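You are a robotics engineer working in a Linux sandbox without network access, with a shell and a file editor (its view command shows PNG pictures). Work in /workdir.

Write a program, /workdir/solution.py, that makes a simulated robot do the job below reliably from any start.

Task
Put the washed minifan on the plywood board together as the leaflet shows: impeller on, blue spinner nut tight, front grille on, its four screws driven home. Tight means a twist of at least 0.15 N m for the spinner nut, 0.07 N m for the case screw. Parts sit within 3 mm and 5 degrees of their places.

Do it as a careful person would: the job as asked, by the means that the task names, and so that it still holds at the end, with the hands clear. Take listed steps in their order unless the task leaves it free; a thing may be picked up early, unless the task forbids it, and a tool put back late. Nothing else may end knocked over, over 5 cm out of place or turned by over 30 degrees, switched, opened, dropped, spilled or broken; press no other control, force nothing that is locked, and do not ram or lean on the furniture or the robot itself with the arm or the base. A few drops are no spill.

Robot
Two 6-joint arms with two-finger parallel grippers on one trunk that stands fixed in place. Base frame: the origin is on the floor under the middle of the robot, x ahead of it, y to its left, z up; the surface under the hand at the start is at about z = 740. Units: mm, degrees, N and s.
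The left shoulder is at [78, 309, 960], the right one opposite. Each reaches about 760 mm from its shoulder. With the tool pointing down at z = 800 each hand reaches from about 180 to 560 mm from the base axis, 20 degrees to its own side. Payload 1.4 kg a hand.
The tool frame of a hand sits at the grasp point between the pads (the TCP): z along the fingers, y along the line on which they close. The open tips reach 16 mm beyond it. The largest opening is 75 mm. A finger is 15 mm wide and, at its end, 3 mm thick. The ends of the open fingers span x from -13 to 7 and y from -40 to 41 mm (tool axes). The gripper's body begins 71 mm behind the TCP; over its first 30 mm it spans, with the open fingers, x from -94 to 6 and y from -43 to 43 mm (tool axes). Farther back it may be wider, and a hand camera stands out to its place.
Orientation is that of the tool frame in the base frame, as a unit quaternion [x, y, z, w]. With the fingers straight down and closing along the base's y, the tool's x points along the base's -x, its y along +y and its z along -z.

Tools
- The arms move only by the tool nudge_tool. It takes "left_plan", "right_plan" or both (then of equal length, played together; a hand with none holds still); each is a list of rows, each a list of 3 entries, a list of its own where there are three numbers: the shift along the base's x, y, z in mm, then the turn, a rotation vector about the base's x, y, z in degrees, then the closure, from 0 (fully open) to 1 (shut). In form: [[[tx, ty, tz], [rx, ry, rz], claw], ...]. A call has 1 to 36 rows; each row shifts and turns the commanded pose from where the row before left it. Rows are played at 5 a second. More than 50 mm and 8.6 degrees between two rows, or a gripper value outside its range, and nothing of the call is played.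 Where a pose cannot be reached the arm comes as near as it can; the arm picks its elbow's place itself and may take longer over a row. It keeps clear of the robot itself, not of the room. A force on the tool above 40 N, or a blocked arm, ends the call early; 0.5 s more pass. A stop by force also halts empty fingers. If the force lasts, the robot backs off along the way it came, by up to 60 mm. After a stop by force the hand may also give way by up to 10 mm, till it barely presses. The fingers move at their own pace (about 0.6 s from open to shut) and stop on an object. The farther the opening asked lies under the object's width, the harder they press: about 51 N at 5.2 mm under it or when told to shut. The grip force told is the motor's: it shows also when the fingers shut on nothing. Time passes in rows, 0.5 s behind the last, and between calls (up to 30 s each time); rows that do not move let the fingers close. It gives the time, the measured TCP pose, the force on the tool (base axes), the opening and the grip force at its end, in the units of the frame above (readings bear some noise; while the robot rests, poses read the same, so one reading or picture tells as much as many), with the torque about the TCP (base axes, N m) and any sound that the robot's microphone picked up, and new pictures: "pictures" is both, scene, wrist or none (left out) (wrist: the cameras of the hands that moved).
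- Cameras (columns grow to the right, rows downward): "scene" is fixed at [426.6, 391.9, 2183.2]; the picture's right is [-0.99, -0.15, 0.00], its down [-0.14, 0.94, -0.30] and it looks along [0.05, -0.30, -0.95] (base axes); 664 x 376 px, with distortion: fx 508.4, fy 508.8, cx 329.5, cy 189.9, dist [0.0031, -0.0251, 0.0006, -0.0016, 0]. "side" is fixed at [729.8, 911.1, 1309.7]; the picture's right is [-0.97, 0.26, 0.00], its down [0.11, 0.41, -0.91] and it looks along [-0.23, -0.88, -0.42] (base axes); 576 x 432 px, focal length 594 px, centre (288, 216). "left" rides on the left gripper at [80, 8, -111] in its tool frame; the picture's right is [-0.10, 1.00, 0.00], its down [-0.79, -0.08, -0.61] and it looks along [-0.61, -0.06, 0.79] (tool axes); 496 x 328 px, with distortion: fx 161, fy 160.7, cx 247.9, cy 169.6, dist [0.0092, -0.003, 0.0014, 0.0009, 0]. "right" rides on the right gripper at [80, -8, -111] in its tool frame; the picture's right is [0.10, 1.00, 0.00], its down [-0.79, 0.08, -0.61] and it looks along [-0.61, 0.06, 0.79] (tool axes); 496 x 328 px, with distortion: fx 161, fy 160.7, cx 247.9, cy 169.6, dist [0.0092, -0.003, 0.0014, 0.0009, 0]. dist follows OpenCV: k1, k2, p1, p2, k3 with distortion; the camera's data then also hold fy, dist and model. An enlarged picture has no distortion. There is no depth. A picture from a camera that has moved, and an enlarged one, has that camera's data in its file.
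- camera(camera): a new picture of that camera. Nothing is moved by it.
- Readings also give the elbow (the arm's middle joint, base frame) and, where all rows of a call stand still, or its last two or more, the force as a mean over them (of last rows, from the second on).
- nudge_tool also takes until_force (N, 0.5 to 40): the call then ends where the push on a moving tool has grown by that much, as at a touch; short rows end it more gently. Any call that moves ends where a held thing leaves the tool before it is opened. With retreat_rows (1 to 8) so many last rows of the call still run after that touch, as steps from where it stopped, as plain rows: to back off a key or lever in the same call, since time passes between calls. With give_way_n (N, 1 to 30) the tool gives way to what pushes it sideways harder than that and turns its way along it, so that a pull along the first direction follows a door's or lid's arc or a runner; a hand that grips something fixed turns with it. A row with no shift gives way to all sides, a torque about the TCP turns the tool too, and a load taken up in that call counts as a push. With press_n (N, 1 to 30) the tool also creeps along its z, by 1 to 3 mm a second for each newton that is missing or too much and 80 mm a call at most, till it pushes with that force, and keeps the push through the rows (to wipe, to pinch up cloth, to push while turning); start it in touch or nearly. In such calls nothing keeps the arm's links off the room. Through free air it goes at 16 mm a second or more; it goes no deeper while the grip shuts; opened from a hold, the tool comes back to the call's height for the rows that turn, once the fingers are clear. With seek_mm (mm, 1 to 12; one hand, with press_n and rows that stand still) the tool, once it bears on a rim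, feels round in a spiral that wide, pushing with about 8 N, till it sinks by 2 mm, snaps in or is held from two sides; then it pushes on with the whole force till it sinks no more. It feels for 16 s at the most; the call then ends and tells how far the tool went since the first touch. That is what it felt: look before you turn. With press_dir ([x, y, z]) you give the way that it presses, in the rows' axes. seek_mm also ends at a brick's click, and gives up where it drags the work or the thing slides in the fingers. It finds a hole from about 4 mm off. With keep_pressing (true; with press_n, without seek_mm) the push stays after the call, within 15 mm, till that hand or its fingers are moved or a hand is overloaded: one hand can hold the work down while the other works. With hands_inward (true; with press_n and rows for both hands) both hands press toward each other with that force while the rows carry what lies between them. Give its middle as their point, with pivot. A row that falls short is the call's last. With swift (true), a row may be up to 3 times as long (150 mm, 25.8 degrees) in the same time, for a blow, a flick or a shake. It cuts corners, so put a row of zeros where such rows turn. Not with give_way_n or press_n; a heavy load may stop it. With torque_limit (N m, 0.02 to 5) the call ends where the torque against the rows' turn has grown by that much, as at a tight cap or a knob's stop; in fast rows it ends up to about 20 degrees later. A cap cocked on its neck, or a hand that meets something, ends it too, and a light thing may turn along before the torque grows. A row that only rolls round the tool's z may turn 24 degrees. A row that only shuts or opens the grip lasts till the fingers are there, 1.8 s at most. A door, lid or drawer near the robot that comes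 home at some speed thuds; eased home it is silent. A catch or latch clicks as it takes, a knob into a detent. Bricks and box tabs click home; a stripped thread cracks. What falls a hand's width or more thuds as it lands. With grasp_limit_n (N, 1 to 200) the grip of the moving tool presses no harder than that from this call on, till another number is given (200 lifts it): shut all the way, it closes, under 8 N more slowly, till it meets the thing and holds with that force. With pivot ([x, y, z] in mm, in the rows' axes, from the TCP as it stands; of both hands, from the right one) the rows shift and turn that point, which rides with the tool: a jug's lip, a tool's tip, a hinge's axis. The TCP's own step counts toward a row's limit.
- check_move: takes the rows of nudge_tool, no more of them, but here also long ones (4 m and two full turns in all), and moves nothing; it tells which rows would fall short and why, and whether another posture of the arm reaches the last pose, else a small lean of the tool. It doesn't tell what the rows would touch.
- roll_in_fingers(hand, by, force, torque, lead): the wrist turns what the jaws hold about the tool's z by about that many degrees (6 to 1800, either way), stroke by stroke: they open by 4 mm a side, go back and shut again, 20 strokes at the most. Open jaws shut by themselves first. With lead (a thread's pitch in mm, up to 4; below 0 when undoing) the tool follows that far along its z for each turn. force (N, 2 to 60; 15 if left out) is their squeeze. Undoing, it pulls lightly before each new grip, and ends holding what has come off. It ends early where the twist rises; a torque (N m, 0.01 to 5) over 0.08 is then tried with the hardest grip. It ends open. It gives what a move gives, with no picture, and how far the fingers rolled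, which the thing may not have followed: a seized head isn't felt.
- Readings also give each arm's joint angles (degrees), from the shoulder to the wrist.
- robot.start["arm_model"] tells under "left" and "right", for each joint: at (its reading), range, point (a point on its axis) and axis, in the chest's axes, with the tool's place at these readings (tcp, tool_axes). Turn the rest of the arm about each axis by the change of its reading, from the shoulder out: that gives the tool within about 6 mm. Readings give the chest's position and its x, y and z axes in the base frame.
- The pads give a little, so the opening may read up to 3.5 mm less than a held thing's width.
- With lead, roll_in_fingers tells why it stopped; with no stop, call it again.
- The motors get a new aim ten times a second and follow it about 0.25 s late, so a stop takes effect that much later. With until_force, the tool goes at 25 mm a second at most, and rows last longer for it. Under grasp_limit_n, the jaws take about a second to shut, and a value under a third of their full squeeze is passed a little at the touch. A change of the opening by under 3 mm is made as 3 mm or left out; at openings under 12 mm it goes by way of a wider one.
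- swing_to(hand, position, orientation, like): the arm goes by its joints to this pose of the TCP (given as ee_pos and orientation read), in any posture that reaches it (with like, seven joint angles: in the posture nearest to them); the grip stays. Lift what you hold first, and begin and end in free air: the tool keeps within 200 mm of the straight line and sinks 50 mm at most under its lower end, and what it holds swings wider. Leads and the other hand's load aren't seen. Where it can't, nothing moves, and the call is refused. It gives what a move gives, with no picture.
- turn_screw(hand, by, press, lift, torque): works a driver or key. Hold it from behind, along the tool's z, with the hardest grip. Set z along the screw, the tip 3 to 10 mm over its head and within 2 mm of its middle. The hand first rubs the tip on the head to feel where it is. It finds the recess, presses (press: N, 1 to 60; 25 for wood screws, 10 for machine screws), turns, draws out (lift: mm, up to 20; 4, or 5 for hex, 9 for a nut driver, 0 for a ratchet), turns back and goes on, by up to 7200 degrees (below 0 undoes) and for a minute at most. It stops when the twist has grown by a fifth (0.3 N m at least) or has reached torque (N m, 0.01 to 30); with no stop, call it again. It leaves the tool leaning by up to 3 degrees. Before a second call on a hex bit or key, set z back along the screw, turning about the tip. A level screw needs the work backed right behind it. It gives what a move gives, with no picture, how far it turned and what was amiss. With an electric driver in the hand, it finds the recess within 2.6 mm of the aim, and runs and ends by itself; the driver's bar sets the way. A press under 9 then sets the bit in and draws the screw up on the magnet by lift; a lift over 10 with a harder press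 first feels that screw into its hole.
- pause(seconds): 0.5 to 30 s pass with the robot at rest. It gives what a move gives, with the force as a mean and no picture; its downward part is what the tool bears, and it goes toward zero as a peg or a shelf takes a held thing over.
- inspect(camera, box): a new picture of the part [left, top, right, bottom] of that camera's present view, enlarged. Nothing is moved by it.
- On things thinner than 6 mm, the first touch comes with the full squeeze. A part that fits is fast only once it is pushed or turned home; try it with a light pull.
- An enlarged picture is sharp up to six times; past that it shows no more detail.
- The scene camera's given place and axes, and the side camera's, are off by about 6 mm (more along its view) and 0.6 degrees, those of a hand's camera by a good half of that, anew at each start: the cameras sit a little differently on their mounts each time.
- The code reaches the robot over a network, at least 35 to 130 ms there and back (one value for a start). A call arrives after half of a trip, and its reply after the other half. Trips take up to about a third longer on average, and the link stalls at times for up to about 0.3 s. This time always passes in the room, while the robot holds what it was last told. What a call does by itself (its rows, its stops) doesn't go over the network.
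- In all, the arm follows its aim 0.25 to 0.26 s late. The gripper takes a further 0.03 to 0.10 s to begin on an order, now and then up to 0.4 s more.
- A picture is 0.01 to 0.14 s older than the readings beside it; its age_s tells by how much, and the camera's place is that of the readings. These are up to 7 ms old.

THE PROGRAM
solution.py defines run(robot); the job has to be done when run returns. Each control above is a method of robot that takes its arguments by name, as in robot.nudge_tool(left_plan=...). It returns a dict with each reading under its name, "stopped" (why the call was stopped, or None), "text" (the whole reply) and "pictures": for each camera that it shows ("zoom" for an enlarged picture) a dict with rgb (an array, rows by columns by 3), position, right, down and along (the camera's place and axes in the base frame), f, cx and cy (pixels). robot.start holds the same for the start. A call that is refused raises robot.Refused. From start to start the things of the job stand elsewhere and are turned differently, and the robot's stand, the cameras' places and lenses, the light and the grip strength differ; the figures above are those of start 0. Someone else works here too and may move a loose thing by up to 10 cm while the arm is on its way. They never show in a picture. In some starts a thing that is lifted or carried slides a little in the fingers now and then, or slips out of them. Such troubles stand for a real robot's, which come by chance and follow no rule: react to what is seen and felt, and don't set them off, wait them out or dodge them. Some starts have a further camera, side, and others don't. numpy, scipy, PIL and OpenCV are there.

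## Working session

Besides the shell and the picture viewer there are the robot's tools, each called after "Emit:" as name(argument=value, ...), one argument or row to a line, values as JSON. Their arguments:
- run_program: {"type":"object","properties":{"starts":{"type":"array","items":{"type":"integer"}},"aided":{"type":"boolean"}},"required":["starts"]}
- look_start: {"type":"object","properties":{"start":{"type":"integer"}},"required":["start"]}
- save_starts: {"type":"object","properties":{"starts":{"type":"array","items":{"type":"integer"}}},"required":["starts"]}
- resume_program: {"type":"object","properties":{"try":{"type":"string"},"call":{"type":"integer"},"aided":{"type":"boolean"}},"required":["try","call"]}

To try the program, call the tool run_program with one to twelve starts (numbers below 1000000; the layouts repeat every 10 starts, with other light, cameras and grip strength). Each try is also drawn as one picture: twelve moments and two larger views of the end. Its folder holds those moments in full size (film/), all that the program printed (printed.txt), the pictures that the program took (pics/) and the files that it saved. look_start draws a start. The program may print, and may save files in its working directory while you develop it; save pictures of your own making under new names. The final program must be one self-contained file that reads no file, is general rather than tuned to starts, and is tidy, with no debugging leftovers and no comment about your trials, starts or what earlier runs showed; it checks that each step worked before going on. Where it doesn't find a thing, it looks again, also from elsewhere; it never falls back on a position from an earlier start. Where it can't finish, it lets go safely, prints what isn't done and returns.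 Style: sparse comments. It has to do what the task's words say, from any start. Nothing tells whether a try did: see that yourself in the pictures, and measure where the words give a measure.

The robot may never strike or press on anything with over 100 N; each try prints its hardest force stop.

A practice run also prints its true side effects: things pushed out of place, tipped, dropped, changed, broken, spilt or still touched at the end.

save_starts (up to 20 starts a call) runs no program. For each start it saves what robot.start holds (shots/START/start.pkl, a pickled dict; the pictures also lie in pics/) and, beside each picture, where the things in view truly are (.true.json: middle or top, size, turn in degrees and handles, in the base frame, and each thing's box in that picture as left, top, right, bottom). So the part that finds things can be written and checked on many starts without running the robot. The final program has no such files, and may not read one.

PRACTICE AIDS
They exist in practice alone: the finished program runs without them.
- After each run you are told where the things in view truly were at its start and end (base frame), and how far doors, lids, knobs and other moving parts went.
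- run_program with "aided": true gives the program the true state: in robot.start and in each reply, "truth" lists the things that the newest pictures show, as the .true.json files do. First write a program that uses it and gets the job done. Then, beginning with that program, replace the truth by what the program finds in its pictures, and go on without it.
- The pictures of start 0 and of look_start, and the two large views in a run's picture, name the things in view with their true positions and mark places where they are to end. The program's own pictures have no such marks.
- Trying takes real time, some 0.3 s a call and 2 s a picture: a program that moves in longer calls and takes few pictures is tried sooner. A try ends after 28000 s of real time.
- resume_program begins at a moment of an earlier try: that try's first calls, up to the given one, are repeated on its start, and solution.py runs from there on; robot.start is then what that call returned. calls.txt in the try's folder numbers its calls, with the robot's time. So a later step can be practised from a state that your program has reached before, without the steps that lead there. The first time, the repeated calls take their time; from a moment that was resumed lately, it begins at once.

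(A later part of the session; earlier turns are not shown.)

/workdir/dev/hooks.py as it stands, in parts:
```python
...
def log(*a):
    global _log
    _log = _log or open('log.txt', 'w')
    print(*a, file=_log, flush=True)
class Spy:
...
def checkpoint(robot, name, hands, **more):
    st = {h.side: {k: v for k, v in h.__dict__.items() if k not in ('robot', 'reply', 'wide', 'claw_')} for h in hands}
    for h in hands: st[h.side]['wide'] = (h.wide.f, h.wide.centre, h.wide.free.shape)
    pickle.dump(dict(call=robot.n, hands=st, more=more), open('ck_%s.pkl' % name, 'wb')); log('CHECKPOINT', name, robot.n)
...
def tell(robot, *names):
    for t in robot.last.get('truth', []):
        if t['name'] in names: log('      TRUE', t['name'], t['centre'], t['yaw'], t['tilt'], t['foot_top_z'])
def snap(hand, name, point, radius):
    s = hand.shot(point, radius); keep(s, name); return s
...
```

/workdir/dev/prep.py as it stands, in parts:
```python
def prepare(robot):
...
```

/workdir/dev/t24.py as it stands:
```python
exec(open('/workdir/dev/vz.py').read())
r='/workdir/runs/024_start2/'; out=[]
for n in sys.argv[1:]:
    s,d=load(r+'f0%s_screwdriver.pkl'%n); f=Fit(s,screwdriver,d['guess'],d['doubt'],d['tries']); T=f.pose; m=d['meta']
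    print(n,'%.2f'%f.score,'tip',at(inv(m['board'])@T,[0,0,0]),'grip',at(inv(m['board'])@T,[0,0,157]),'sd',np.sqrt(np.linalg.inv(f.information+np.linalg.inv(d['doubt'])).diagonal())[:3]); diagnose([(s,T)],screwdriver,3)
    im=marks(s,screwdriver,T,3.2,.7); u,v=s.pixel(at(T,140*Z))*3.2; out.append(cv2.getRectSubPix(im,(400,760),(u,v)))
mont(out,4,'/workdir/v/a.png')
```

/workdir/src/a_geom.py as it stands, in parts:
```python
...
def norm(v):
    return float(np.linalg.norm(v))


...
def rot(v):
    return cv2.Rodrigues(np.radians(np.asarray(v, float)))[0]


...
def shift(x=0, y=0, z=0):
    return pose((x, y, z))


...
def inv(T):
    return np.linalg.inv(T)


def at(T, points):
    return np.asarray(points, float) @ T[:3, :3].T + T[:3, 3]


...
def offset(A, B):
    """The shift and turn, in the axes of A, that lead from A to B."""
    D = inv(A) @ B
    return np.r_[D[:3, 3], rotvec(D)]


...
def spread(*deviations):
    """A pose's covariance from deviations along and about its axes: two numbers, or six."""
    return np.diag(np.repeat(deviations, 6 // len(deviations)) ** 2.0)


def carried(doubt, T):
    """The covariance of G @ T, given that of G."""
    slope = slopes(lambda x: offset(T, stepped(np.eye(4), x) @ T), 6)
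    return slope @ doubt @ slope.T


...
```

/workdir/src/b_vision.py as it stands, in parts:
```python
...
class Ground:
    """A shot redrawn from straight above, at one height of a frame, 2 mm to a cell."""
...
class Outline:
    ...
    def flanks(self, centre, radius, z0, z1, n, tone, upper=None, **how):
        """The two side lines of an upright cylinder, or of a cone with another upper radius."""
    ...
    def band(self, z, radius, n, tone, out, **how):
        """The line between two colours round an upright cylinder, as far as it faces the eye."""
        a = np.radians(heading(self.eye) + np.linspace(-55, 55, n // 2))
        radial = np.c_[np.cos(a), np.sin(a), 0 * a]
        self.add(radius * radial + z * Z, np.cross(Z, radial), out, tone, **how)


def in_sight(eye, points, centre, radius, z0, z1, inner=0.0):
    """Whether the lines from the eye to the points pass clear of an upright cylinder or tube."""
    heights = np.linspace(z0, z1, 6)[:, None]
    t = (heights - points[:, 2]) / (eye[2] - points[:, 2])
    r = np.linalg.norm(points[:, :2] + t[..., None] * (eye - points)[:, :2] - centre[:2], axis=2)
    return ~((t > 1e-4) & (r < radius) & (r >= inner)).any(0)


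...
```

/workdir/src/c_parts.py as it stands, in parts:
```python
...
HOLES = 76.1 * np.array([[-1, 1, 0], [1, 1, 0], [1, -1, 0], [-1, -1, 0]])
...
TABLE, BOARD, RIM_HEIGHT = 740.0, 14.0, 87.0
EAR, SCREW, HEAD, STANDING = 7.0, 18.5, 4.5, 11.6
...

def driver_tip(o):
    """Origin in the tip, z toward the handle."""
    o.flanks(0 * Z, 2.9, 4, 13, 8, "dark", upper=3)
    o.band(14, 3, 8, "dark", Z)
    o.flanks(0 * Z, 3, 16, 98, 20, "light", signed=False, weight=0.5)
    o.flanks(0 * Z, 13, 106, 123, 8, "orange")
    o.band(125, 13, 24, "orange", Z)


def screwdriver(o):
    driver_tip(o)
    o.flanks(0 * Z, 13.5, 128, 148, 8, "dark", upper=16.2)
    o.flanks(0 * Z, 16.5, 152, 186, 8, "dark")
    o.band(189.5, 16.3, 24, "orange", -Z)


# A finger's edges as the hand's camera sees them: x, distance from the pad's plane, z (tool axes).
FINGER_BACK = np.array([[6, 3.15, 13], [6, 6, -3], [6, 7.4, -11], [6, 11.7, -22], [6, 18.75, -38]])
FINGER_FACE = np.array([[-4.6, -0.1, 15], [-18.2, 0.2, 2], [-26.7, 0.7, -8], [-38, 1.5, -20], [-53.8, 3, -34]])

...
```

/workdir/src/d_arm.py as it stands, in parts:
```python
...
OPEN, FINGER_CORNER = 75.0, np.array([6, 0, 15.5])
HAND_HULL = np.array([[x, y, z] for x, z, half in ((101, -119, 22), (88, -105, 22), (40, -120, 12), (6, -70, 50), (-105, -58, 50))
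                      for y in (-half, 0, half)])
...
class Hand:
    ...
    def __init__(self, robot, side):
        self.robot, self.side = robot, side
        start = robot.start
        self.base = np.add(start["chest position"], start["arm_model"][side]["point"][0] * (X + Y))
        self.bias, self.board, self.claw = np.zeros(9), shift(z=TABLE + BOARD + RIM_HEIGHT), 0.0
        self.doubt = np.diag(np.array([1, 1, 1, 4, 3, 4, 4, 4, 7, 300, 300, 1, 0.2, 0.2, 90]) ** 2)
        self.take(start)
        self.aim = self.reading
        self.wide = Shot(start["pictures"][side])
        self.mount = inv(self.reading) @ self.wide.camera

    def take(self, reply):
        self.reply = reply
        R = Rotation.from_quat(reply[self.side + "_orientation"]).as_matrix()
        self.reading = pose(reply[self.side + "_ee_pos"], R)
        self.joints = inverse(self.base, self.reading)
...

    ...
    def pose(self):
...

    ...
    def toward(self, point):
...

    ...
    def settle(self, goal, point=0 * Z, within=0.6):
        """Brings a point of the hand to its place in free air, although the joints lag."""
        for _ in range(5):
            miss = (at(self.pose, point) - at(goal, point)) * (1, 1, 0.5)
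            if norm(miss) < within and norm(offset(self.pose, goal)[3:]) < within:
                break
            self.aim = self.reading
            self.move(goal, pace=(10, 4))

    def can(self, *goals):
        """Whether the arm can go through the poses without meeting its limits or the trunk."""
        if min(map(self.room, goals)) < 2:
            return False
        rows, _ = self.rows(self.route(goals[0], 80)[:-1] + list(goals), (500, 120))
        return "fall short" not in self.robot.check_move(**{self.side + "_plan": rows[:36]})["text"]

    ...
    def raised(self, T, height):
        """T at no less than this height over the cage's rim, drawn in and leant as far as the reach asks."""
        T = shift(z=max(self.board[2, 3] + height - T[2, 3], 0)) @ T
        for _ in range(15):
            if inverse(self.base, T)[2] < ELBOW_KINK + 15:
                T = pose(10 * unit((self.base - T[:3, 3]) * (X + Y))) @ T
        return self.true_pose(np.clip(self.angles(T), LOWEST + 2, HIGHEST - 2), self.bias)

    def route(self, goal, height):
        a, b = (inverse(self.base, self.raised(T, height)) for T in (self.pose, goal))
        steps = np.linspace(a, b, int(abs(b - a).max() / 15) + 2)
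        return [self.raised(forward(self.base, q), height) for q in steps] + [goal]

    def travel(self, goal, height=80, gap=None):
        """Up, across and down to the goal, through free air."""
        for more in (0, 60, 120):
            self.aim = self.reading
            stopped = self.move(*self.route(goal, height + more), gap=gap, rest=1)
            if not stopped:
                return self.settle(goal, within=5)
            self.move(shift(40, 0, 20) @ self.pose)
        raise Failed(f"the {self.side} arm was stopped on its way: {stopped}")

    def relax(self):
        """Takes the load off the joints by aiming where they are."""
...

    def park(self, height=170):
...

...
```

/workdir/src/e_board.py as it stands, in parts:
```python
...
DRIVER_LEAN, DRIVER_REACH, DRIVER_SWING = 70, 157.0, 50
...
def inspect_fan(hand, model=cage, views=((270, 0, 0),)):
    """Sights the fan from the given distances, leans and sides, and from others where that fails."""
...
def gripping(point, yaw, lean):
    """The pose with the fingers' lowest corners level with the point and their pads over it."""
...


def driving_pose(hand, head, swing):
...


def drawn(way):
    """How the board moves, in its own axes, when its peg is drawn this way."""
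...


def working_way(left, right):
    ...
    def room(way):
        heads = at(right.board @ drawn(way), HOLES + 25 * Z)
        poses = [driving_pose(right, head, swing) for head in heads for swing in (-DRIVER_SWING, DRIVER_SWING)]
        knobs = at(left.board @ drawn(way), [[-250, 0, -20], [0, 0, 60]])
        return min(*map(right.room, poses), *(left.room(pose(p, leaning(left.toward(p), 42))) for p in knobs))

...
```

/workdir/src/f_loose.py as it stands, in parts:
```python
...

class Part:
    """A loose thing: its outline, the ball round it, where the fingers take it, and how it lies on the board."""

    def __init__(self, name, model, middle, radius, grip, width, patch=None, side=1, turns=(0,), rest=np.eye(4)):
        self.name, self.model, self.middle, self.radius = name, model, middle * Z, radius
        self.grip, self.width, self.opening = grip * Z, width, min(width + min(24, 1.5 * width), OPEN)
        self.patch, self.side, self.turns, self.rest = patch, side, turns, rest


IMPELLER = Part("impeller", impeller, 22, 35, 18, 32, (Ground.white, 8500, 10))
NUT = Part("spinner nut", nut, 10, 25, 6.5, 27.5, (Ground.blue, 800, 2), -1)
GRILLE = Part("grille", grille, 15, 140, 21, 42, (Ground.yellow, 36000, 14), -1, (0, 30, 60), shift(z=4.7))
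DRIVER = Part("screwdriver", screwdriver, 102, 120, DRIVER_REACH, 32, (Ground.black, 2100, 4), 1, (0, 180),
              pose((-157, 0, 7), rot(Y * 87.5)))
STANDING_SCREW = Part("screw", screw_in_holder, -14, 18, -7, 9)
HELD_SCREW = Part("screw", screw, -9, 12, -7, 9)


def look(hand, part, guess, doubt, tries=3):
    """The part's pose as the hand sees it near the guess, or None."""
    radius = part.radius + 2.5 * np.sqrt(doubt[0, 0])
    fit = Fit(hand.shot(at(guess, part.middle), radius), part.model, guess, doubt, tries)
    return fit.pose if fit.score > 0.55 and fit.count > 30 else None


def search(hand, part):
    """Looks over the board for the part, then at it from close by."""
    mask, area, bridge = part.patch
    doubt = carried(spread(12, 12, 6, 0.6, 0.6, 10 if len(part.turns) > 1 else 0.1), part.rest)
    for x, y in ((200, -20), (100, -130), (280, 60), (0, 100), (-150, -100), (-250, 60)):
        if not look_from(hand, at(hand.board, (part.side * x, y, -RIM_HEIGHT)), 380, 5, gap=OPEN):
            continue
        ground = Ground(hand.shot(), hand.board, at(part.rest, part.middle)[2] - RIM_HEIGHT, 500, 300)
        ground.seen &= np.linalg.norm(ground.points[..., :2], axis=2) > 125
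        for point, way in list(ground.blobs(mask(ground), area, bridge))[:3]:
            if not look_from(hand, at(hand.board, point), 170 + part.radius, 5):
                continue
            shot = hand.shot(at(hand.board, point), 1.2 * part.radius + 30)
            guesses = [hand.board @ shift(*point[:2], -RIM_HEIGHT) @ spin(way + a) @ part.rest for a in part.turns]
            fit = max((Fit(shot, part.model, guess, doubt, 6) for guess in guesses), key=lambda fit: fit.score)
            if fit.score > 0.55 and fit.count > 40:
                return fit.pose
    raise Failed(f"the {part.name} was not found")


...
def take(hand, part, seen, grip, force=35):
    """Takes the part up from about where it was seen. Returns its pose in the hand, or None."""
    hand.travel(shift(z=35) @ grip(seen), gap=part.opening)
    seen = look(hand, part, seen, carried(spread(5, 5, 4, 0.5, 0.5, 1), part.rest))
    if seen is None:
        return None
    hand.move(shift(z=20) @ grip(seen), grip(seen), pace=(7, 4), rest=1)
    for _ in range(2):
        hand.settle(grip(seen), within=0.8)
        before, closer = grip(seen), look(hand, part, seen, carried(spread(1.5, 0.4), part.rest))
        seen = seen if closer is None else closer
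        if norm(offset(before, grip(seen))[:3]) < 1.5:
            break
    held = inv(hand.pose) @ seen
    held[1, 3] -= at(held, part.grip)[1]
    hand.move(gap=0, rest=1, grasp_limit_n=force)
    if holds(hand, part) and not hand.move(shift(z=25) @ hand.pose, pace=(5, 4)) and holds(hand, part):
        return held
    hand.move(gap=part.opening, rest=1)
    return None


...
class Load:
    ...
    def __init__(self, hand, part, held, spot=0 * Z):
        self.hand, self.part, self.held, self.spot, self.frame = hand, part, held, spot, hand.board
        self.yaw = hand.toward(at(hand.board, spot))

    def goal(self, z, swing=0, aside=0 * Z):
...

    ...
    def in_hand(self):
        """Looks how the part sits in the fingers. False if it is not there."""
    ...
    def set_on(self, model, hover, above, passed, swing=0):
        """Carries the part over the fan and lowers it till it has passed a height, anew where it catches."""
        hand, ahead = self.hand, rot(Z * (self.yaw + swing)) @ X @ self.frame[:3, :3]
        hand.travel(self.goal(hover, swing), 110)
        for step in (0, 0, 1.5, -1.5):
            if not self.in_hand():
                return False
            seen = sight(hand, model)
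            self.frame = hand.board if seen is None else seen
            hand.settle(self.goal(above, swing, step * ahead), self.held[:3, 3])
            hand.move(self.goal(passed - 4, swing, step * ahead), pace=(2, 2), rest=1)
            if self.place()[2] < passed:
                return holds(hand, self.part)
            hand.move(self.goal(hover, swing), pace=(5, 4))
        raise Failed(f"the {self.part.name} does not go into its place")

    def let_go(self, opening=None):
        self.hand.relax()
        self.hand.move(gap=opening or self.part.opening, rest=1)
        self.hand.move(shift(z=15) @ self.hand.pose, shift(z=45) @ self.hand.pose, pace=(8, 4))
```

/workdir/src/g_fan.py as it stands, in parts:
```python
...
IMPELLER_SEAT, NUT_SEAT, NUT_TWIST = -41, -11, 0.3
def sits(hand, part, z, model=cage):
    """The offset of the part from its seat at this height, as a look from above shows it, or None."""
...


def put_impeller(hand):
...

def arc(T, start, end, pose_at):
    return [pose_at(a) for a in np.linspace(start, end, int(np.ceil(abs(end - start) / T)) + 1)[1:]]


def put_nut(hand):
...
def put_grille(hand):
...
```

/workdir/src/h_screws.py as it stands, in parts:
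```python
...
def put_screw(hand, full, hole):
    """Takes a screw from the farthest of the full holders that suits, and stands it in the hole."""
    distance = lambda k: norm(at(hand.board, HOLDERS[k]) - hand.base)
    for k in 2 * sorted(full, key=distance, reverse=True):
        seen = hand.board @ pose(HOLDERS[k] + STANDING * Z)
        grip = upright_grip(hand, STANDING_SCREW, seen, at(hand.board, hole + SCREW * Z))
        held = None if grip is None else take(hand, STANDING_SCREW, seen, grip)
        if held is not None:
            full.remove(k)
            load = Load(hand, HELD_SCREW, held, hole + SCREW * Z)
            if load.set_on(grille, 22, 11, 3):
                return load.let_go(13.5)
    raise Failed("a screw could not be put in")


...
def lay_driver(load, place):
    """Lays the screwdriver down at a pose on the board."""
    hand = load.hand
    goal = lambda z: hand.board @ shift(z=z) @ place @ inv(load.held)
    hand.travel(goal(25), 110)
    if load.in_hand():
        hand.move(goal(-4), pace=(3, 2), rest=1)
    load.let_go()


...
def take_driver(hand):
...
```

View /workdir/v/a.png

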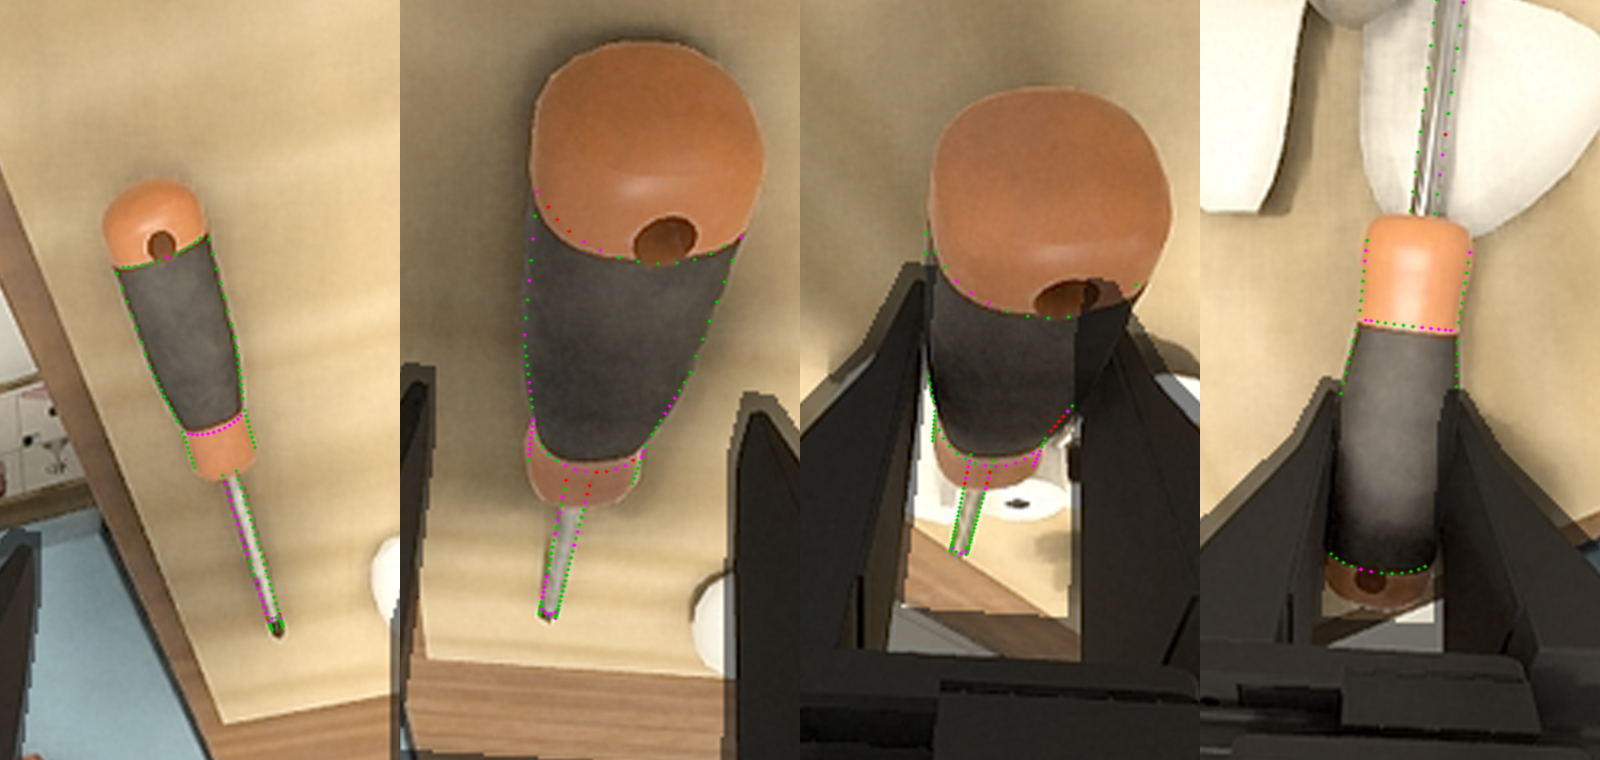

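```bash
cd /workdir && python3 - <<'E'
s=open('src/c_parts.py').read()
a=s.index('def driver_tip(o):'); b=s.index('# A finger')
s=s[:a]+'''def driver_tip(o):
    """Origin in the tip, z toward the handle."""
    off_handle = lambda p: in_sight(o.eye, p, 0 * Z, 14, 103, 190)
    o.flanks(0 * Z, 2.9, 4, 13, 8, "dark", upper=3)
    o.band(14, 3, 8, "dark", Z)
    o.flanks(0 * Z, 3, 16, 98, 20, "light", signed=False, weight=0.5, keep=off_handle)
    o.flanks(0 * Z, 13.2, 106, 123, 8, "orange")
    o.band(126.2, 13, 24, "orange", Z)


def screwdriver(o):
    driver_tip(o)
    o.flanks(0 * Z, 13.8, 129, 148, 8, "dark", upper=16.6)
    o.flanks(0 * Z, 16.9, 152, 186, 8, "dark")
    o.flanks(0 * Z, 16.6, 191, 196, 4, "orange", upper=15.6)
    o.band(189.5, 16, 24, "orange", -Z)


'''+s[b:]
open('src/c_parts.py','w').write(s)

s=open('src/d_arm.py').read()
s=s.replace('''        self.take(start)
''','''        self.load = np.zeros((0, 3))
        self.take(start)
''')
s=s.replace('''            if norm(miss) < within and norm(offset(self.pose, goal)[3:]) < within:
''','''            if max(norm(miss), norm(offset(self.pose, goal)[3:])) < within or self.force[2] > 8:
''')
s=s.replace('''        """T at no less than this height over the cage's rim, drawn in and leant as far as the reach asks."""
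        T = shift(z=max(self.board[2, 3] + height - T[2, 3], 0)) @ T
''','''        """T at least this high over the rim and with its load over all things, drawn in as far as the reach asks."""
        p = at(inv(self.board) @ T, np.vstack([HAND_HULL, self.load]))
        under = np.interp(np.hypot(p[:, 0], p[:, 1]), (140, 210), (42, -42)) - p[:, 2]
        T = shift(z=max(self.board[2, 3] + height - T[2, 3], under.max(), 0)) @ T
''')
s=s.replace("int(abs(b - a).max() / 15) + 2)","int(abs(b - a).max() / (4 if len(self.load) else 15)) + 2)")
s=s.replace('''        rows, _ = self.rows(self.route(goals[0], 80)[:-1] + list(goals), (500, 120))
''','''        route = self.route(goals[0], 80)[:-1]
        rows, _ = self.rows(route[::len(route) // 15 + 1] + list(goals), (500, 120))
''')
s=s.replace('''            if not stopped:
                return self.settle(goal, within=5)
''','''            if not stopped or "left the tool" in stopped:
                return stopped or self.settle(goal, within=5)
''')
s=s.replace('''        """Up, across and down to the goal, through free air."""''','''        """Up, across and down to the goal, through free air. Ends early if the load falls."""''')
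open('src/d_arm.py','w').write(s)

s=open('src/f_loose.py').read()
a=s.index('class Part:'); b=s.index('def look(')
s=s[:a]+'''class Part:
    """A loose thing: its outline, the ball round it, its grip, its outermost points and how it lies on the board."""

    def __init__(self, name, model, middle, radius, grip, width, hull, patch=None, side=1, turns=(0,), rest=np.eye(4)):
        self.name, self.model, self.middle, self.radius, self.hull = name, model, middle * Z, radius, np.array(hull)
        self.grip, self.width, self.opening = grip * Z, width, min(width + min(24, 1.5 * width), OPEN)
        self.patch, self.side, self.turns, self.rest = patch, side, turns, rest


def circle(radius):
    return [radius * rot(Z * a)[:, 0] for a in range(0, 360, 30)]


IMPELLER = Part("impeller", impeller, 22, 35, 18, 32, circle(70), (Ground.white, 8500, 10))
NUT = Part("spinner nut", nut, 10, 25, 6.5, 27.5, [0 * Z], (Ground.blue, 800, 2), -1)
GRILLE = Part("grille", grille, 15, 140, 21, 42, circle(130), (Ground.yellow, 36000, 14), -1, (0, 30, 60), shift(z=4.7))
DRIVER = Part("screwdriver", screwdriver, 102, 120, DRIVER_REACH, 34, [0 * Z, 100 * Z, 205 * Z], (Ground.black, 2100, 4), 1,
              (0, 180), pose((-157, 0, 7), rot(Y * 87.5)))
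STANDING_SCREW = Part("screw", screw_in_holder, -14, 18, -7, 9, [-SCREW * Z])
HELD_SCREW = Part("screw", screw, -9, 12, -7, 9, [-SCREW * Z])


'''+s[b:]
s=s.replace("spread(12, 12, 6, 0.6, 0.6,","spread(12, 12, 3, 0.6, 0.6,").replace("- RIM_HEIGHT, 500, 300)","- RIM_HEIGHT, 450, 280)")
s=s.replace("carried(spread(5, 5, 4, 0.5, 0.5, 1), part.rest)","carried(spread(5, 5, 2.5, 0.5, 0.5, 1), part.rest)")
s=s.replace('''        self.yaw = hand.toward(at(hand.board, spot))
''','''        self.yaw, hand.load = hand.toward(at(hand.board, spot)), at(held, part.hull)
''')
s=s.replace("hand.travel(self.goal(hover, swing), 110)","hand.travel(self.goal(hover, swing), -RIM_HEIGHT)")
s=s.replace('''        self.hand.relax()
''','''        self.hand.load = self.hand.load[:0]
        self.hand.relax()
''')
open('src/f_loose.py','w').write(s)

s=open('src/h_screws.py').read()
s=s.replace("hand.travel(goal(25), 110)","hand.travel(goal(25), -RIM_HEIGHT)")
s=s.replace('''            if load.set_on(grille, 22, 11, 3):
                return load.let_go(13.5)
''','''            placed = load.set_on(grille, 22, 11, 3)
            load.let_go(13.5)
            if placed:
                return
''')
open('src/h_screws.py','w').write(s)

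s=open('src/e_board.py').read()
s=s.replace('''        heads = at(right.board @ drawn(way), HOLES + 25 * Z)
        poses = [driving_pose(right, head, swing) for head in heads for swing in (-DRIVER_SWING, DRIVER_SWING)]
''','''        heads = at(right.board @ drawn(way), HOLES + 30 * Z)
        poses = [driving_pose(right, head, swing) for head in heads for swing in (-DRIVER_SWING, DRIVER_SWING)]
        poses += [gripping(head + 30 * Z, right.toward(head), 42) for head in heads]
''')
open('src/e_board.py','w').write(s)
s=open('src/g_fan.py').read()
s=s.replace("def arc(T, start, end, pose_at):","def arc(step, start, end, pose_at):").replace("abs(end - start) / T)","abs(end - start) / step)")
open('src/g_fan.py','w').write(s)
E
cat > dev/e19.py <<'E'
def run(robot):
    robot=Spy(robot); L,R,home=prepare(robot)
    put_impeller(R); tell(robot,'fan impeller'); R.park(); checkpoint(robot,'imp',(L,R),home=home)
    put_nut(L); log('nut sits',sits(L,NUT,NUT_SEAT)); tell(robot,'fan impeller','spinner nut'); checkpoint(robot,'nut',(L,R),home=home)
    put_grille(L); b=L.board; log('grille',offset(b,inspect_fan(L,grille))); tell(robot,'front grille','motor cage'); L.park(); checkpoint(robot,'grille',(L,R),home=home)
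    h=R; inspect_fan(h,grille); full=[0,1,2,3]
    for hole in sorted(HOLES,key=lambda p:-norm(at(h.board,p)-h.base)):
        try: log('HOLE',hole); put_screw(h,full,hole); snap(h,'in_%d'%len(full),at(h.board,hole+12*Z),20); tell(robot,'case screw','front grille')
        except Failed as e: log('FAILED',e)
    checkpoint(robot,'screws',(L,R),home=home)
    load=take_driver(h); log('held',load.held[:3,3],load.held[:3,2]); load.in_hand(); tell(robot,'cross screwdriver')
    checkpoint(robot,'driver',(L,R),home=home,held=load.held)
E
dev/mk.sh dev/prep.py dev/e19.py; python3 dev/t24.py 21 22 25 33 | grep tip
```

```text
21 0.84 tip [327.19 104.04 -93.46] grip [328.64 -52.77 -85.83] sd [1.47 0.43 0.71]
22 0.65 tip [326.24 105.15 -83.59] grip [325.25 -51.63 -75.42] sd [0.66 0.25 0.76]
25 0.73 tip [175.68 112.84 -52.58] grip [310.22  32.48 -43.05] sd [0.66 0.24 0.74]
33 0.83 tip [178.35 103.21 -82.84] grip [312.63  22.64 -71.62] sd [2.99 0.51 0.26]
```

Emit:
run_program(
  starts=[0,1,2,3,4,5,6,7,8,9],
  aided=true,
)

```text
start 0: the program crashed; ended at 197 s after 143 calls; force stops 0; side effects: none; picture: runs/025_start0/film.png
truly, at the start (base frame, mm): fan impeller middle [490.0, -245.0, 769.0], turned -139.0 degrees; front grille middle [790.0, 112.0, 773.0], turned -139.0 degrees; spinner nut middle [606.0, 134.0, 763.0], turned -139.0 degrees; case screw middle [386.0, -70.0, 773.0], turned -139.0 degrees; case screw middle [384.0, -138.0, 773.0], turned -139.0 degrees; case screw middle [352.0, -100.0, 773.0], turned -139.0 degrees; cross screwdriver middle [353.0, -263.0, 769.0], turned -49.0 degrees; motor cage middle [606.0, -58.0, 797.0], turned -139.0 degrees; fan board middle [600.0, -51.0, 780.0], turned -139.0 degrees; perfume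 box middle [140.0, -479.0, 758.0], turned -142.0 degrees; hair oil box middle [196.0, -543.0, 757.0], turned -137.0 degrees
truly, at the end (base frame, mm): fan impeller middle [511.0, -80.0, 815.0], turned -115.0 degrees; front grille middle [695.0, 91.0, 773.0], turned -137.0 degrees; spinner nut middle [510.0, 106.0, 763.0], turned -137.0 degrees; case screw middle [298.0, -108.0, 773.0], turned -137.0 degrees; case screw middle [299.0, -175.0, 773.0], turned -137.0 degrees; case screw middle [265.0, -138.0, 773.0], turned -137.0 degrees; motor cage middle [517.0, -86.0, 797.0], turned -137.0 degrees; fan board middle [511.0, -80.0, 780.0], turned -137.0 degrees; fan leaflet middle [798.0, -296.0, 873.0], turned -132.0 degrees; cross screwdriver middle [274.0, -301.0, 769.0], turned -47.0 degrees
Traceback (most recent call last):
  File "solution.py", line 1262, in run
    put_impeller(R); tell(robot,'fan impeller'); R.park(); checkpoint(robot,'imp',(L,R),home=home)
    ~~~~~~~~~~~~^^^
  File "solution.py", line 1055, in put_impeller
    load = Load(hand, IMPELLER, pick(hand, IMPELLER, at(hand.board, IMPELLER_SEAT * Z)))
                                ~~~~^^^^^^^^^^^^^^^^^^^^^^^^^^^^^^^^^^^^^^^^^^^^^^^^^^^
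  File "solution.py", line 980, in pick
    seen = search(hand, part)
  File "solution.py", line 928, in search
    raise Failed(f"the {part.name} was not found")
<run_path>.Failed: the impeller was not found

start 1: the program ran to its end; ended at 566 s after 381 calls; force stops 0; side effects: wf driver is still touched; picture: runs/025_start1/film.png
truly, at the start (base frame, mm): fan impeller middle [491.0, -222.0, 769.0], turned -138.0 degrees; front grille middle [784.0, 140.0, 773.0], turned -138.0 degrees; spinner nut middle [580.0, 155.0, 763.0], turned 47.0 degrees; case screw middle [417.0, -87.0, 773.0], turned -138.0 degrees; case screw middle [384.0, -49.0, 773.0], turned -138.0 degrees; case screw middle [384.0, -117.0, 773.0], turned -138.0 degrees; case screw middle [350.0, -79.0, 773.0], turned -138.0 degrees; cross screwdriver middle [355.0, -243.0, 769.0], turned -48.0 degrees; motor cage middle [603.0, -33.0, 797.0], turned -138.0 degrees; perfume box middle [146.0, -462.0, 758.0], turned -141.0 degrees; fan board middle [598.0, -26.0, 780.0], turned -138.0 degrees
truly, at the end (base frame, mm): fan impeller middle [518.0, -43.0, 815.0], turned -118.0 degrees; front grille middle [518.0, -44.0, 854.0], turned -138.0 degrees; spinner nut middle [518.0, -44.0, 839.0], turned 64.0 degrees; case screw middle [523.0, 64.0, 846.0], turned -54.0 degrees; case screw middle [517.0, -153.0, 848.0], turned -165.0 degrees; case screw middle [411.0, -39.0, 846.0], turned -138.0 degrees; cross screwdriver middle [322.0, -260.0, 790.0], turned -47.0 degrees; perfume box middle [146.0, -462.0, 758.0], turned -141.0 degrees; motor cage middle [524.0, -50.0, 797.0], turned -138.0 degrees; fan board middle [517.0, -43.0, 780.0], turned -138.0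 degrees; hair oil box middle [203.0, -526.0, 757.0], turned -136.0 degrees; serum box middle [260.0, -589.0, 755.0], turned -135.0 degrees; night cream box middle [113.0, -605.0, 760.0], turned -131.0 degrees; mascara box middle [316.0, -653.0, 751.0], turned -133.0 degrees

start 2: the program crashed; ended at 182 s after 125 calls; force stops 0; side effects: none; picture: runs/025_start2/film.png
truly, at the start (base frame, mm): fan impeller middle [661.0, -109.0, 769.0], turned -76.0 degrees; front grille middle [480.0, 321.0, 773.0], turned -76.0 degrees; spinner nut middle [377.0, 149.0, 763.0], turned -9.0 degrees; case screw middle [458.0, -122.0, 773.0], turned -76.0 degrees; case screw middle [517.0, -154.0, 773.0], turned -76.0 degrees; case screw middle [469.0, -166.0, 773.0], turned -76.0 degrees; cross screwdriver middle [615.0, -238.0, 769.0], turned 14.0 degrees; motor cage middle [547.0, 80.0, 797.0], turned -76.0 degrees; fan board middle [539.0, 78.0, 780.0], turned -76.0 degrees
truly, at the end (base frame, mm): fan impeller middle [489.0, 2.0, 815.0], turned -54.0 degrees; front grille middle [440.0, 248.0, 773.0], turned -78.0 degrees; spinner nut middle [329.0, 79.0, 763.0], turned -12.0 degrees; case screw middle [402.0, -195.0, 773.0], turned -78.0 degrees; case screw middle [460.0, -229.0, 773.0], turned -78.0 degrees; case screw middle [411.0, -239.0, 773.0], turned -78.0 degrees; motor cage middle [497.0, 4.0, 797.0], turned -78.0 degrees; fan board middle [489.0, 2.0, 780.0], turned -78.0 degrees; fan leaflet middle [824.0, 102.0, 873.0], turned -80.0 degrees
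Traceback (most recent call last):
  File "solution.py", line 1262, in run
    put_impeller(R); tell(robot,'fan impeller'); R.park(); checkpoint(robot,'imp',(L,R),home=home)
    ~~~~~~~~~~~~^^^
  File "solution.py", line 1055, in put_impeller
    load = Load(hand, IMPELLER, pick(hand, IMPELLER, at(hand.board, IMPELLER_SEAT * Z)))
                                ~~~~^^^^^^^^^^^^^^^^^^^^^^^^^^^^^^^^^^^^^^^^^^^^^^^^^^^
  File "solution.py", line 983, in pick
    raise Failed(f"the {part.name} lies out of reach")
<run_path>.Failed: the impeller lies out of reach

start 3: the program crashed; ended at 150 s after 101 calls; force stops 0; side effects: none; picture: runs/025_start3/film.png
truly, at the start (base frame, mm): fan impeller middle [656.0, -106.0, 769.0], turned -95.0 degrees; front grille middle [625.0, 359.0, 773.0], turned -95.0 degrees; spinner nut middle [477.0, 247.0, 763.0], turned -95.0 degrees; case screw middle [510.0, -57.0, 773.0], turned -95.0 degrees; case screw middle [460.0, -52.0, 773.0], turned -95.0 degrees; case screw middle [506.0, -102.0, 773.0], turned -95.0 degrees; case screw middle [456.0, -97.0, 773.0], turned -95.0 degrees; perfume box middle [566.0, -517.0, 758.0], turned -98.0 degrees; cross screwdriver middle [570.0, -214.0, 769.0], turned -5.0 degrees
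truly, at the end (base frame, mm): fan impeller middle [490.0, -14.0, 815.0], turned -68.0 degrees; front grille middle [512.0, 236.0, 773.0], turned -95.0 degrees; spinner nut middle [364.0, 122.0, 763.0], turned -95.0 degrees; case screw middle [402.0, -183.0, 773.0], turned -94.0 degrees; case screw middle [352.0, -179.0, 773.0], turned -94.0 degrees; case screw middle [398.0, -228.0, 773.0], turned -94.0 degrees; case screw middle [348.0, -224.0, 773.0], turned -94.0 degrees; motor cage middle [499.0, -14.0, 797.0], turned -94.0 degrees; fan board middle [490.0, -14.0, 780.0], turned -94.0 degrees
truly, parts that move: brown carton left bottom flap turns from 90 (shut) to 0 (open) degrees: 0 at the start, 0 to 0 on the way, 0 at the end
Traceback (most recent call last):
  File "solution.py", line 1262, in run
    put_impeller(R); tell(robot,'fan impeller'); R.park(); checkpoint(robot,'imp',(L,R),home=home)
    ~~~~~~~~~~~~^^^
  File "solution.py", line 1055, in put_impeller
    load = Load(hand, IMPELLER, pick(hand, IMPELLER, at(hand.board, IMPELLER_SEAT * Z)))
                                ~~~~^^^^^^^^^^^^^^^^^^^^^^^^^^^^^^^^^^^^^^^^^^^^^^^^^^^
  File "solution.py", line 980, in pick
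    seen = search(hand, part)
  File "solution.py", line 928, in search
    raise Failed(f"the {part.name} was not found")
<run_path>.Failed: the impeller was not found

start 4: the program crashed; ended at 178 s after 127 calls; force stops 0; side effects: none; picture: runs/025_start4/film.png
truly, at the start (base frame, mm): fan impeller middle [525.0, -180.0, 769.0], turned -135.0 degrees; front grille middle [796.0, 199.0, 773.0], turned -135.0 degrees; spinner nut middle [618.0, 223.0, 763.0], turned -77.0 degrees; case screw middle [443.0, -50.0, 773.0], turned -135.0 degrees; case screw middle [407.0, -14.0, 773.0], turned -135.0 degrees; case screw middle [411.0, -82.0, 773.0], turned -135.0 degrees; case screw middle [376.0, -46.0, 773.0], turned -135.0 degrees; cross screwdriver middle [390.0, -209.0, 769.0], turned -45.0 degrees; perfume box middle [195.0, -441.0, 758.0], turned -138.0 degrees; motor cage middle [626.0, 16.0, 797.0], turned -135.0 degrees; hair oil box middle [255.0, -501.0, 757.0], turned -133.0 degrees
truly, at the end (base frame, mm): fan impeller middle [507.0, -16.0, 815.0], turned -113.0 degrees; front grille middle [679.0, 167.0, 773.0], turned -133.0 degrees; spinner nut middle [501.0, 186.0, 763.0], turned -75.0 degrees; case screw middle [333.0, -93.0, 773.0], turned -133.0 degrees; case screw middle [296.0, -59.0, 773.0], turned -133.0 degrees; case screw middle [302.0, -126.0, 773.0], turned -133.0 degrees; motor cage middle [514.0, -21.0, 797.0], turned -133.0 degrees; fan board middle [507.0, -16.0, 780.0], turned -133.0 degrees; fan leaflet middle [834.0, -206.0, 873.0], turned -136.0 degrees; cross screwdriver middle [286.0, -254.0, 769.0], turned -43.0 degrees
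Traceback (most recent call last):
  File "solution.py", line 1262, in run
    put_impeller(R); tell(robot,'fan impeller'); R.park(); checkpoint(robot,'imp',(L,R),home=home)
    ~~~~~~~~~~~~^^^
  File "solution.py", line 1055, in put_impeller
    load = Load(hand, IMPELLER, pick(hand, IMPELLER, at(hand.board, IMPELLER_SEAT * Z)))
                                ~~~~^^^^^^^^^^^^^^^^^^^^^^^^^^^^^^^^^^^^^^^^^^^^^^^^^^^
  File "solution.py", line 980, in pick
    seen = search(hand, part)
  File "solution.py", line 928, in search
    raise Failed(f"the {part.name} was not found")
<run_path>.Failed: the impeller was not found

start 5: the program crashed; ended at 512 s after 271 calls; force stops 0; side effects: none; picture: runs/025_start5/film.png
truly, at the start (base frame, mm): fan impeller middle [497.0, -250.0, 769.0], turned -139.0 degrees; front grille middle [771.0, 86.0, 773.0], turned -140.0 degrees; spinner nut middle [611.0, 130.0, 763.0], turned -139.0 degrees; case screw middle [392.0, -76.0, 773.0], turned -139.0 degrees; case screw middle [391.0, -143.0, 773.0], turned -139.0 degrees; case screw middle [358.0, -105.0, 773.0], turned -139.0 degrees; cross screwdriver middle [361.0, -268.0, 769.0], turned -49.0 degrees; motor cage middle [612.0, -62.0, 797.0], turned -139.0 degrees; perfume box middle [149.0, -485.0, 758.0], turned -142.0 degrees; fan board middle [607.0, -56.0, 780.0], turned -139.0 degrees
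truly, at the end (base frame, mm): fan impeller middle [520.0, -75.0, 815.0], turned -113.0 degrees; front grille middle [682.0, 69.0, 773.0], turned -138.0 degrees; spinner nut middle [473.0, -94.0, 773.0], turned -169.0 degrees; case screw middle [306.0, -101.0, 773.0], turned -138.0 degrees; case screw middle [306.0, -169.0, 773.0], turned -138.0 degrees; case screw middle [272.0, -132.0, 773.0], turned -138.0 degrees; motor cage middle [526.0, -82.0, 797.0], turned -138.0 degrees; fan board middle [519.0, -76.0, 780.0], turned -138.0 degrees; hair oil box middle [204.0, -549.0, 757.0], turned -137.0 degrees; cross screwdriver middle [279.0, -295.0, 769.0], turned -48.0 degrees; serum box middle [260.0, -613.0, 755.0], turned -136.0 degrees; perfume box middle [149.0, -485.0, 758.0], turned -142.0 degrees; mascara box middle [316.0, -678.0, 751.0], turned -134.0 degrees; fan leaflet middle [823.0, -259.0, 873.0], turned -134.0 degrees; night cream box middle [114.0, -628.0, 760.0], turned -132.0 degrees; powder box middle [169.0, -692.0, 751.0], turned -145.0 degrees
Traceback (most recent call last):
  File "solution.py", line 1263, in run
    put_nut(L); log('nut sits',sits(L,NUT,NUT_SEAT)); tell(robot,'fan impeller','spinner nut'); checkpoint(robot,'nut',(L,R),home=home)
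    ~~~~~~~^^^
  File "solution.py", line 1073, in put_nut
    return run_nut_down(load)
  File "solution.py", line 1092, in run_nut_down
    raise Failed("the spinner nut does not come tight")
<run_path>.Failed: the spinner nut does not come tight

start 6: the program crashed; ended at 174 s after 115 calls; force stops 0; side effects: none; picture: runs/025_start6/film.png
truly, at the start (base frame, mm): fan impeller middle [627.0, -197.0, 769.0], turned -105.0 degrees; front grille middle [671.0, 267.0, 773.0], turned -105.0 degrees; spinner nut middle [507.0, 181.0, 763.0], turned -105.0 degrees; cross screwdriver middle [525.0, -289.0, 769.0], turned -15.0 degrees; motor cage middle [616.0, 23.0, 797.0], turned -105.0 degrees
truly, at the end (base frame, mm): fan impeller middle [507.0, -37.0, 815.0], turned -79.0 degrees; front grille middle [576.0, 204.0, 773.0], turned -106.0 degrees; spinner nut middle [410.0, 121.0, 763.0], turned -106.0 degrees; motor cage middle [515.0, -39.0, 797.0], turned -106.0 degrees; fan board middle [507.0, -37.0, 780.0], turned -106.0 degrees; fan leaflet middle [856.0, -147.0, 873.0], turned -102.0 degrees
Traceback (most recent call last):
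  File "solution.py", line 1262, in run
    put_impeller(R); tell(robot,'fan impeller'); R.park(); checkpoint(robot,'imp',(L,R),home=home)
    ~~~~~~~~~~~~^^^
  File "solution.py", line 1055, in put_impeller
    load = Load(hand, IMPELLER, pick(hand, IMPELLER, at(hand.board, IMPELLER_SEAT * Z)))
                                ~~~~^^^^^^^^^^^^^^^^^^^^^^^^^^^^^^^^^^^^^^^^^^^^^^^^^^^
  File "solution.py", line 980, in pick
    seen = search(hand, part)
  File "solution.py", line 928, in search
    raise Failed(f"the {part.name} was not found")
<run_path>.Failed: the impeller was not found

start 7: the program crashed; ended at 127 s after 87 calls; force stops 0; side effects: wf impeller is still touched; picture: runs/025_start7/film.png
truly, at the start (base frame, mm): fan impeller middle [614.0, -230.0, 769.0], turned -101.0 degrees; front grille middle [630.0, 236.0, 773.0], turned -101.0 degrees; spinner nut middle [465.0, 151.0, 763.0], turned -26.0 degrees; case screw middle [474.0, -167.0, 773.0], turned -101.0 degrees; case screw middle [425.0, -157.0, 773.0], turned -101.0 degrees; case screw middle [465.0, -211.0, 773.0], turned -101.0 degrees; case screw middle [416.0, -201.0, 773.0], turned -101.0 degrees; cross screwdriver middle [518.0, -328.0, 769.0], turned -11.0 degrees; motor cage middle [590.0, -11.0, 797.0], turned -101.0 degrees; fan board middle [581.0, -10.0, 780.0], turned -101.0 degrees
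truly, at the end (base frame, mm): fan impeller middle [519.0, -56.0, 875.0], turned -77.0 degrees; front grille middle [568.0, 191.0, 773.0], turned -103.0 degrees; spinner nut middle [401.0, 110.0, 763.0], turned -28.0 degrees; case screw middle [401.0, -208.0, 773.0], turned -103.0 degrees; case screw middle [353.0, -197.0, 773.0], turned -103.0 degrees; case screw middle [392.0, -252.0, 773.0], turned -103.0 degrees; case screw middle [343.0, -241.0, 773.0], turned -103.0 degrees; motor cage middle [521.0, -55.0, 797.0], turned -102.0 degrees; fan board middle [512.0, -54.0, 780.0], turned -103.0 degrees; cross screwdriver middle [442.0, -371.0, 769.0], turned -12.0 degrees; fan leaflet middle [881.0, -102.0, 873.0], turned -95.0 degrees
Traceback (most recent call last):
  File "solution.py", line 1262, in run
    put_impeller(R); tell(robot,'fan impeller'); R.park(); checkpoint(robot,'imp',(L,R),home=home)
    ~~~~~~~~~~~~^^^
  File "solution.py", line 1056, in put_impeller
    if load.set_on(cage, 25, 4, -6):
       ~~~~~~~~~~~^^^^^^^^^^^^^^^^^
  File "solution.py", line 1032, in set_on
    raise Failed(f"the {self.part.name} does not go into its place")
<run_path>.Failed: the impeller does not go into its place

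start 8: the program crashed; ended at 198 s after 138 calls; force stops 0; side effects: none; picture: runs/025_start8/film.png
truly, at the start (base frame, mm): fan impeller middle [494.0, -202.0, 769.0], turned -137.0 degrees; front grille middle [806.0, 162.0, 773.0], turned -61.0 degrees; spinner nut middle [596.0, 181.0, 763.0], turned -137.0 degrees; case screw middle [418.0, -68.0, 773.0], turned -137.0 degrees; case screw middle [384.0, -32.0, 773.0], turned -137.0 degrees; case screw middle [385.0, -99.0, 773.0], turned -137.0 degrees; case screw middle [351.0, -62.0, 773.0], turned -137.0 degrees; cross screwdriver middle [359.0, -225.0, 769.0], turned -47.0 degrees; motor cage middle [603.0, -11.0, 797.0], turned -137.0 degrees; fan board middle [598.0, -4.0, 780.0], turned -137.0 degrees; perfume box middle [155.0, -449.0, 758.0], turned -140.0 degrees
truly, at the end (base frame, mm): fan impeller middle [512.0, -25.0, 815.0], turned -115.0 degrees; front grille middle [717.0, 146.0, 773.0], turned -60.0 degrees; spinner nut middle [507.0, 160.0, 763.0], turned -136.0 degrees; case screw middle [333.0, -93.0, 773.0], turned -136.0 degrees; case screw middle [298.0, -57.0, 773.0], turned -136.0 degrees; case screw middle [301.0, -125.0, 773.0], turned -136.0 degrees; case screw middle [266.0, -89.0, 773.0], turned -136.0 degrees; motor cage middle [518.0, -31.0, 797.0], turned -136.0 degrees; fan board middle [511.0, -26.0, 780.0], turned -136.0 degrees; fan leaflet middle [862.0, -216.0, 873.0], turned -138.0 degrees; cross screwdriver middle [278.0, -252.0, 769.0], turned -46.0 degrees
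Traceback (most recent call last):
  File "solution.py", line 1262, in run
    put_impeller(R); tell(robot,'fan impeller'); R.park(); checkpoint(robot,'imp',(L,R),home=home)
    ~~~~~~~~~~~~^^^
  File "solution.py", line 1055, in put_impeller
    load = Load(hand, IMPELLER, pick(hand, IMPELLER, at(hand.board, IMPELLER_SEAT * Z)))
                                ~~~~^^^^^^^^^^^^^^^^^^^^^^^^^^^^^^^^^^^^^^^^^^^^^^^^^^^
  File "solution.py", line 980, in pick
    seen = search(hand, part)
  File "solution.py", line 928, in search
    raise Failed(f"the {part.name} was not found")
<run_path>.Failed: the impeller was not found

start 9: the program crashed; ended at 174 s after 125 calls; force stops 0; side effects: wf spinner is still touched; picture: runs/025_start9/film.png
truly, at the start (base frame, mm): fan impeller middle [668.0, -205.0, 769.0], turned -99.0 degrees; front grille middle [664.0, 261.0, 773.0], turned -99.0 degrees; spinner nut middle [510.0, 159.0, 763.0], turned -99.0 degrees; case screw middle [525.0, -147.0, 773.0], turned -99.0 degrees; case screw middle [475.0, -139.0, 773.0], turned -99.0 degrees; case screw middle [518.0, -192.0, 773.0], turned -99.0 degrees; case screw middle [468.0, -184.0, 773.0], turned -99.0 degrees; perfume box middle [554.0, -609.0, 758.0], turned -102.0 degrees; cross screwdriver middle [576.0, -307.0, 769.0], turned -9.0 degrees
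truly, at the end (base frame, mm): fan impeller middle [523.0, -62.0, 815.0], turned -75.0 degrees; front grille middle [572.0, 183.0, 773.0], turned -101.0 degrees; spinner nut middle [524.0, -66.0, 863.0], turned -64.0 degrees; case screw middle [416.0, -221.0, 773.0], turned -101.0 degrees; case screw middle [367.0, -211.0, 773.0], turned -101.0 degrees; case screw middle [407.0, -265.0, 773.0], turned -101.0 degrees; case screw middle [358.0, -255.0, 773.0], turned -101.0 degrees; motor cage middle [532.0, -64.0, 797.0], turned -101.0 degrees; fan board middle [523.0, -63.0, 780.0], turned -101.0 degrees; cross screwdriver middle [461.0, -382.0, 769.0], turned -11.0 degrees; perfume box middle [554.0, -609.0, 758.0], turned -102.0 degrees; fan leaflet middle [912.0, -19.0, 873.0], turned -95.0 degrees; soap box middle [535.0, -728.0, 754.0], turned -95.0 degrees; hair oil box middle [638.0, -622.0, 757.0], turned -97.0 degrees
Traceback (most recent call last):
  File "solution.py", line 1263, in run
    put_nut(L); log('nut sits',sits(L,NUT,NUT_SEAT)); tell(robot,'fan impeller','spinner nut'); checkpoint(robot,'nut',(L,R),home=home)
    ~~~~~~~^^^
  File "solution.py", line 1072, in put_nut
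    if load.set_on(cage, 12, 4, -3.5, 45):
       ~~~~~~~~~~~^^^^^^^^^^^^^^^^^^^^^^^
  File "solution.py", line 1032, in set_on
    raise Failed(f"the {self.part.name} does not go into its place")
<run_path>.Failed: the spinner nut does not go into its place
```

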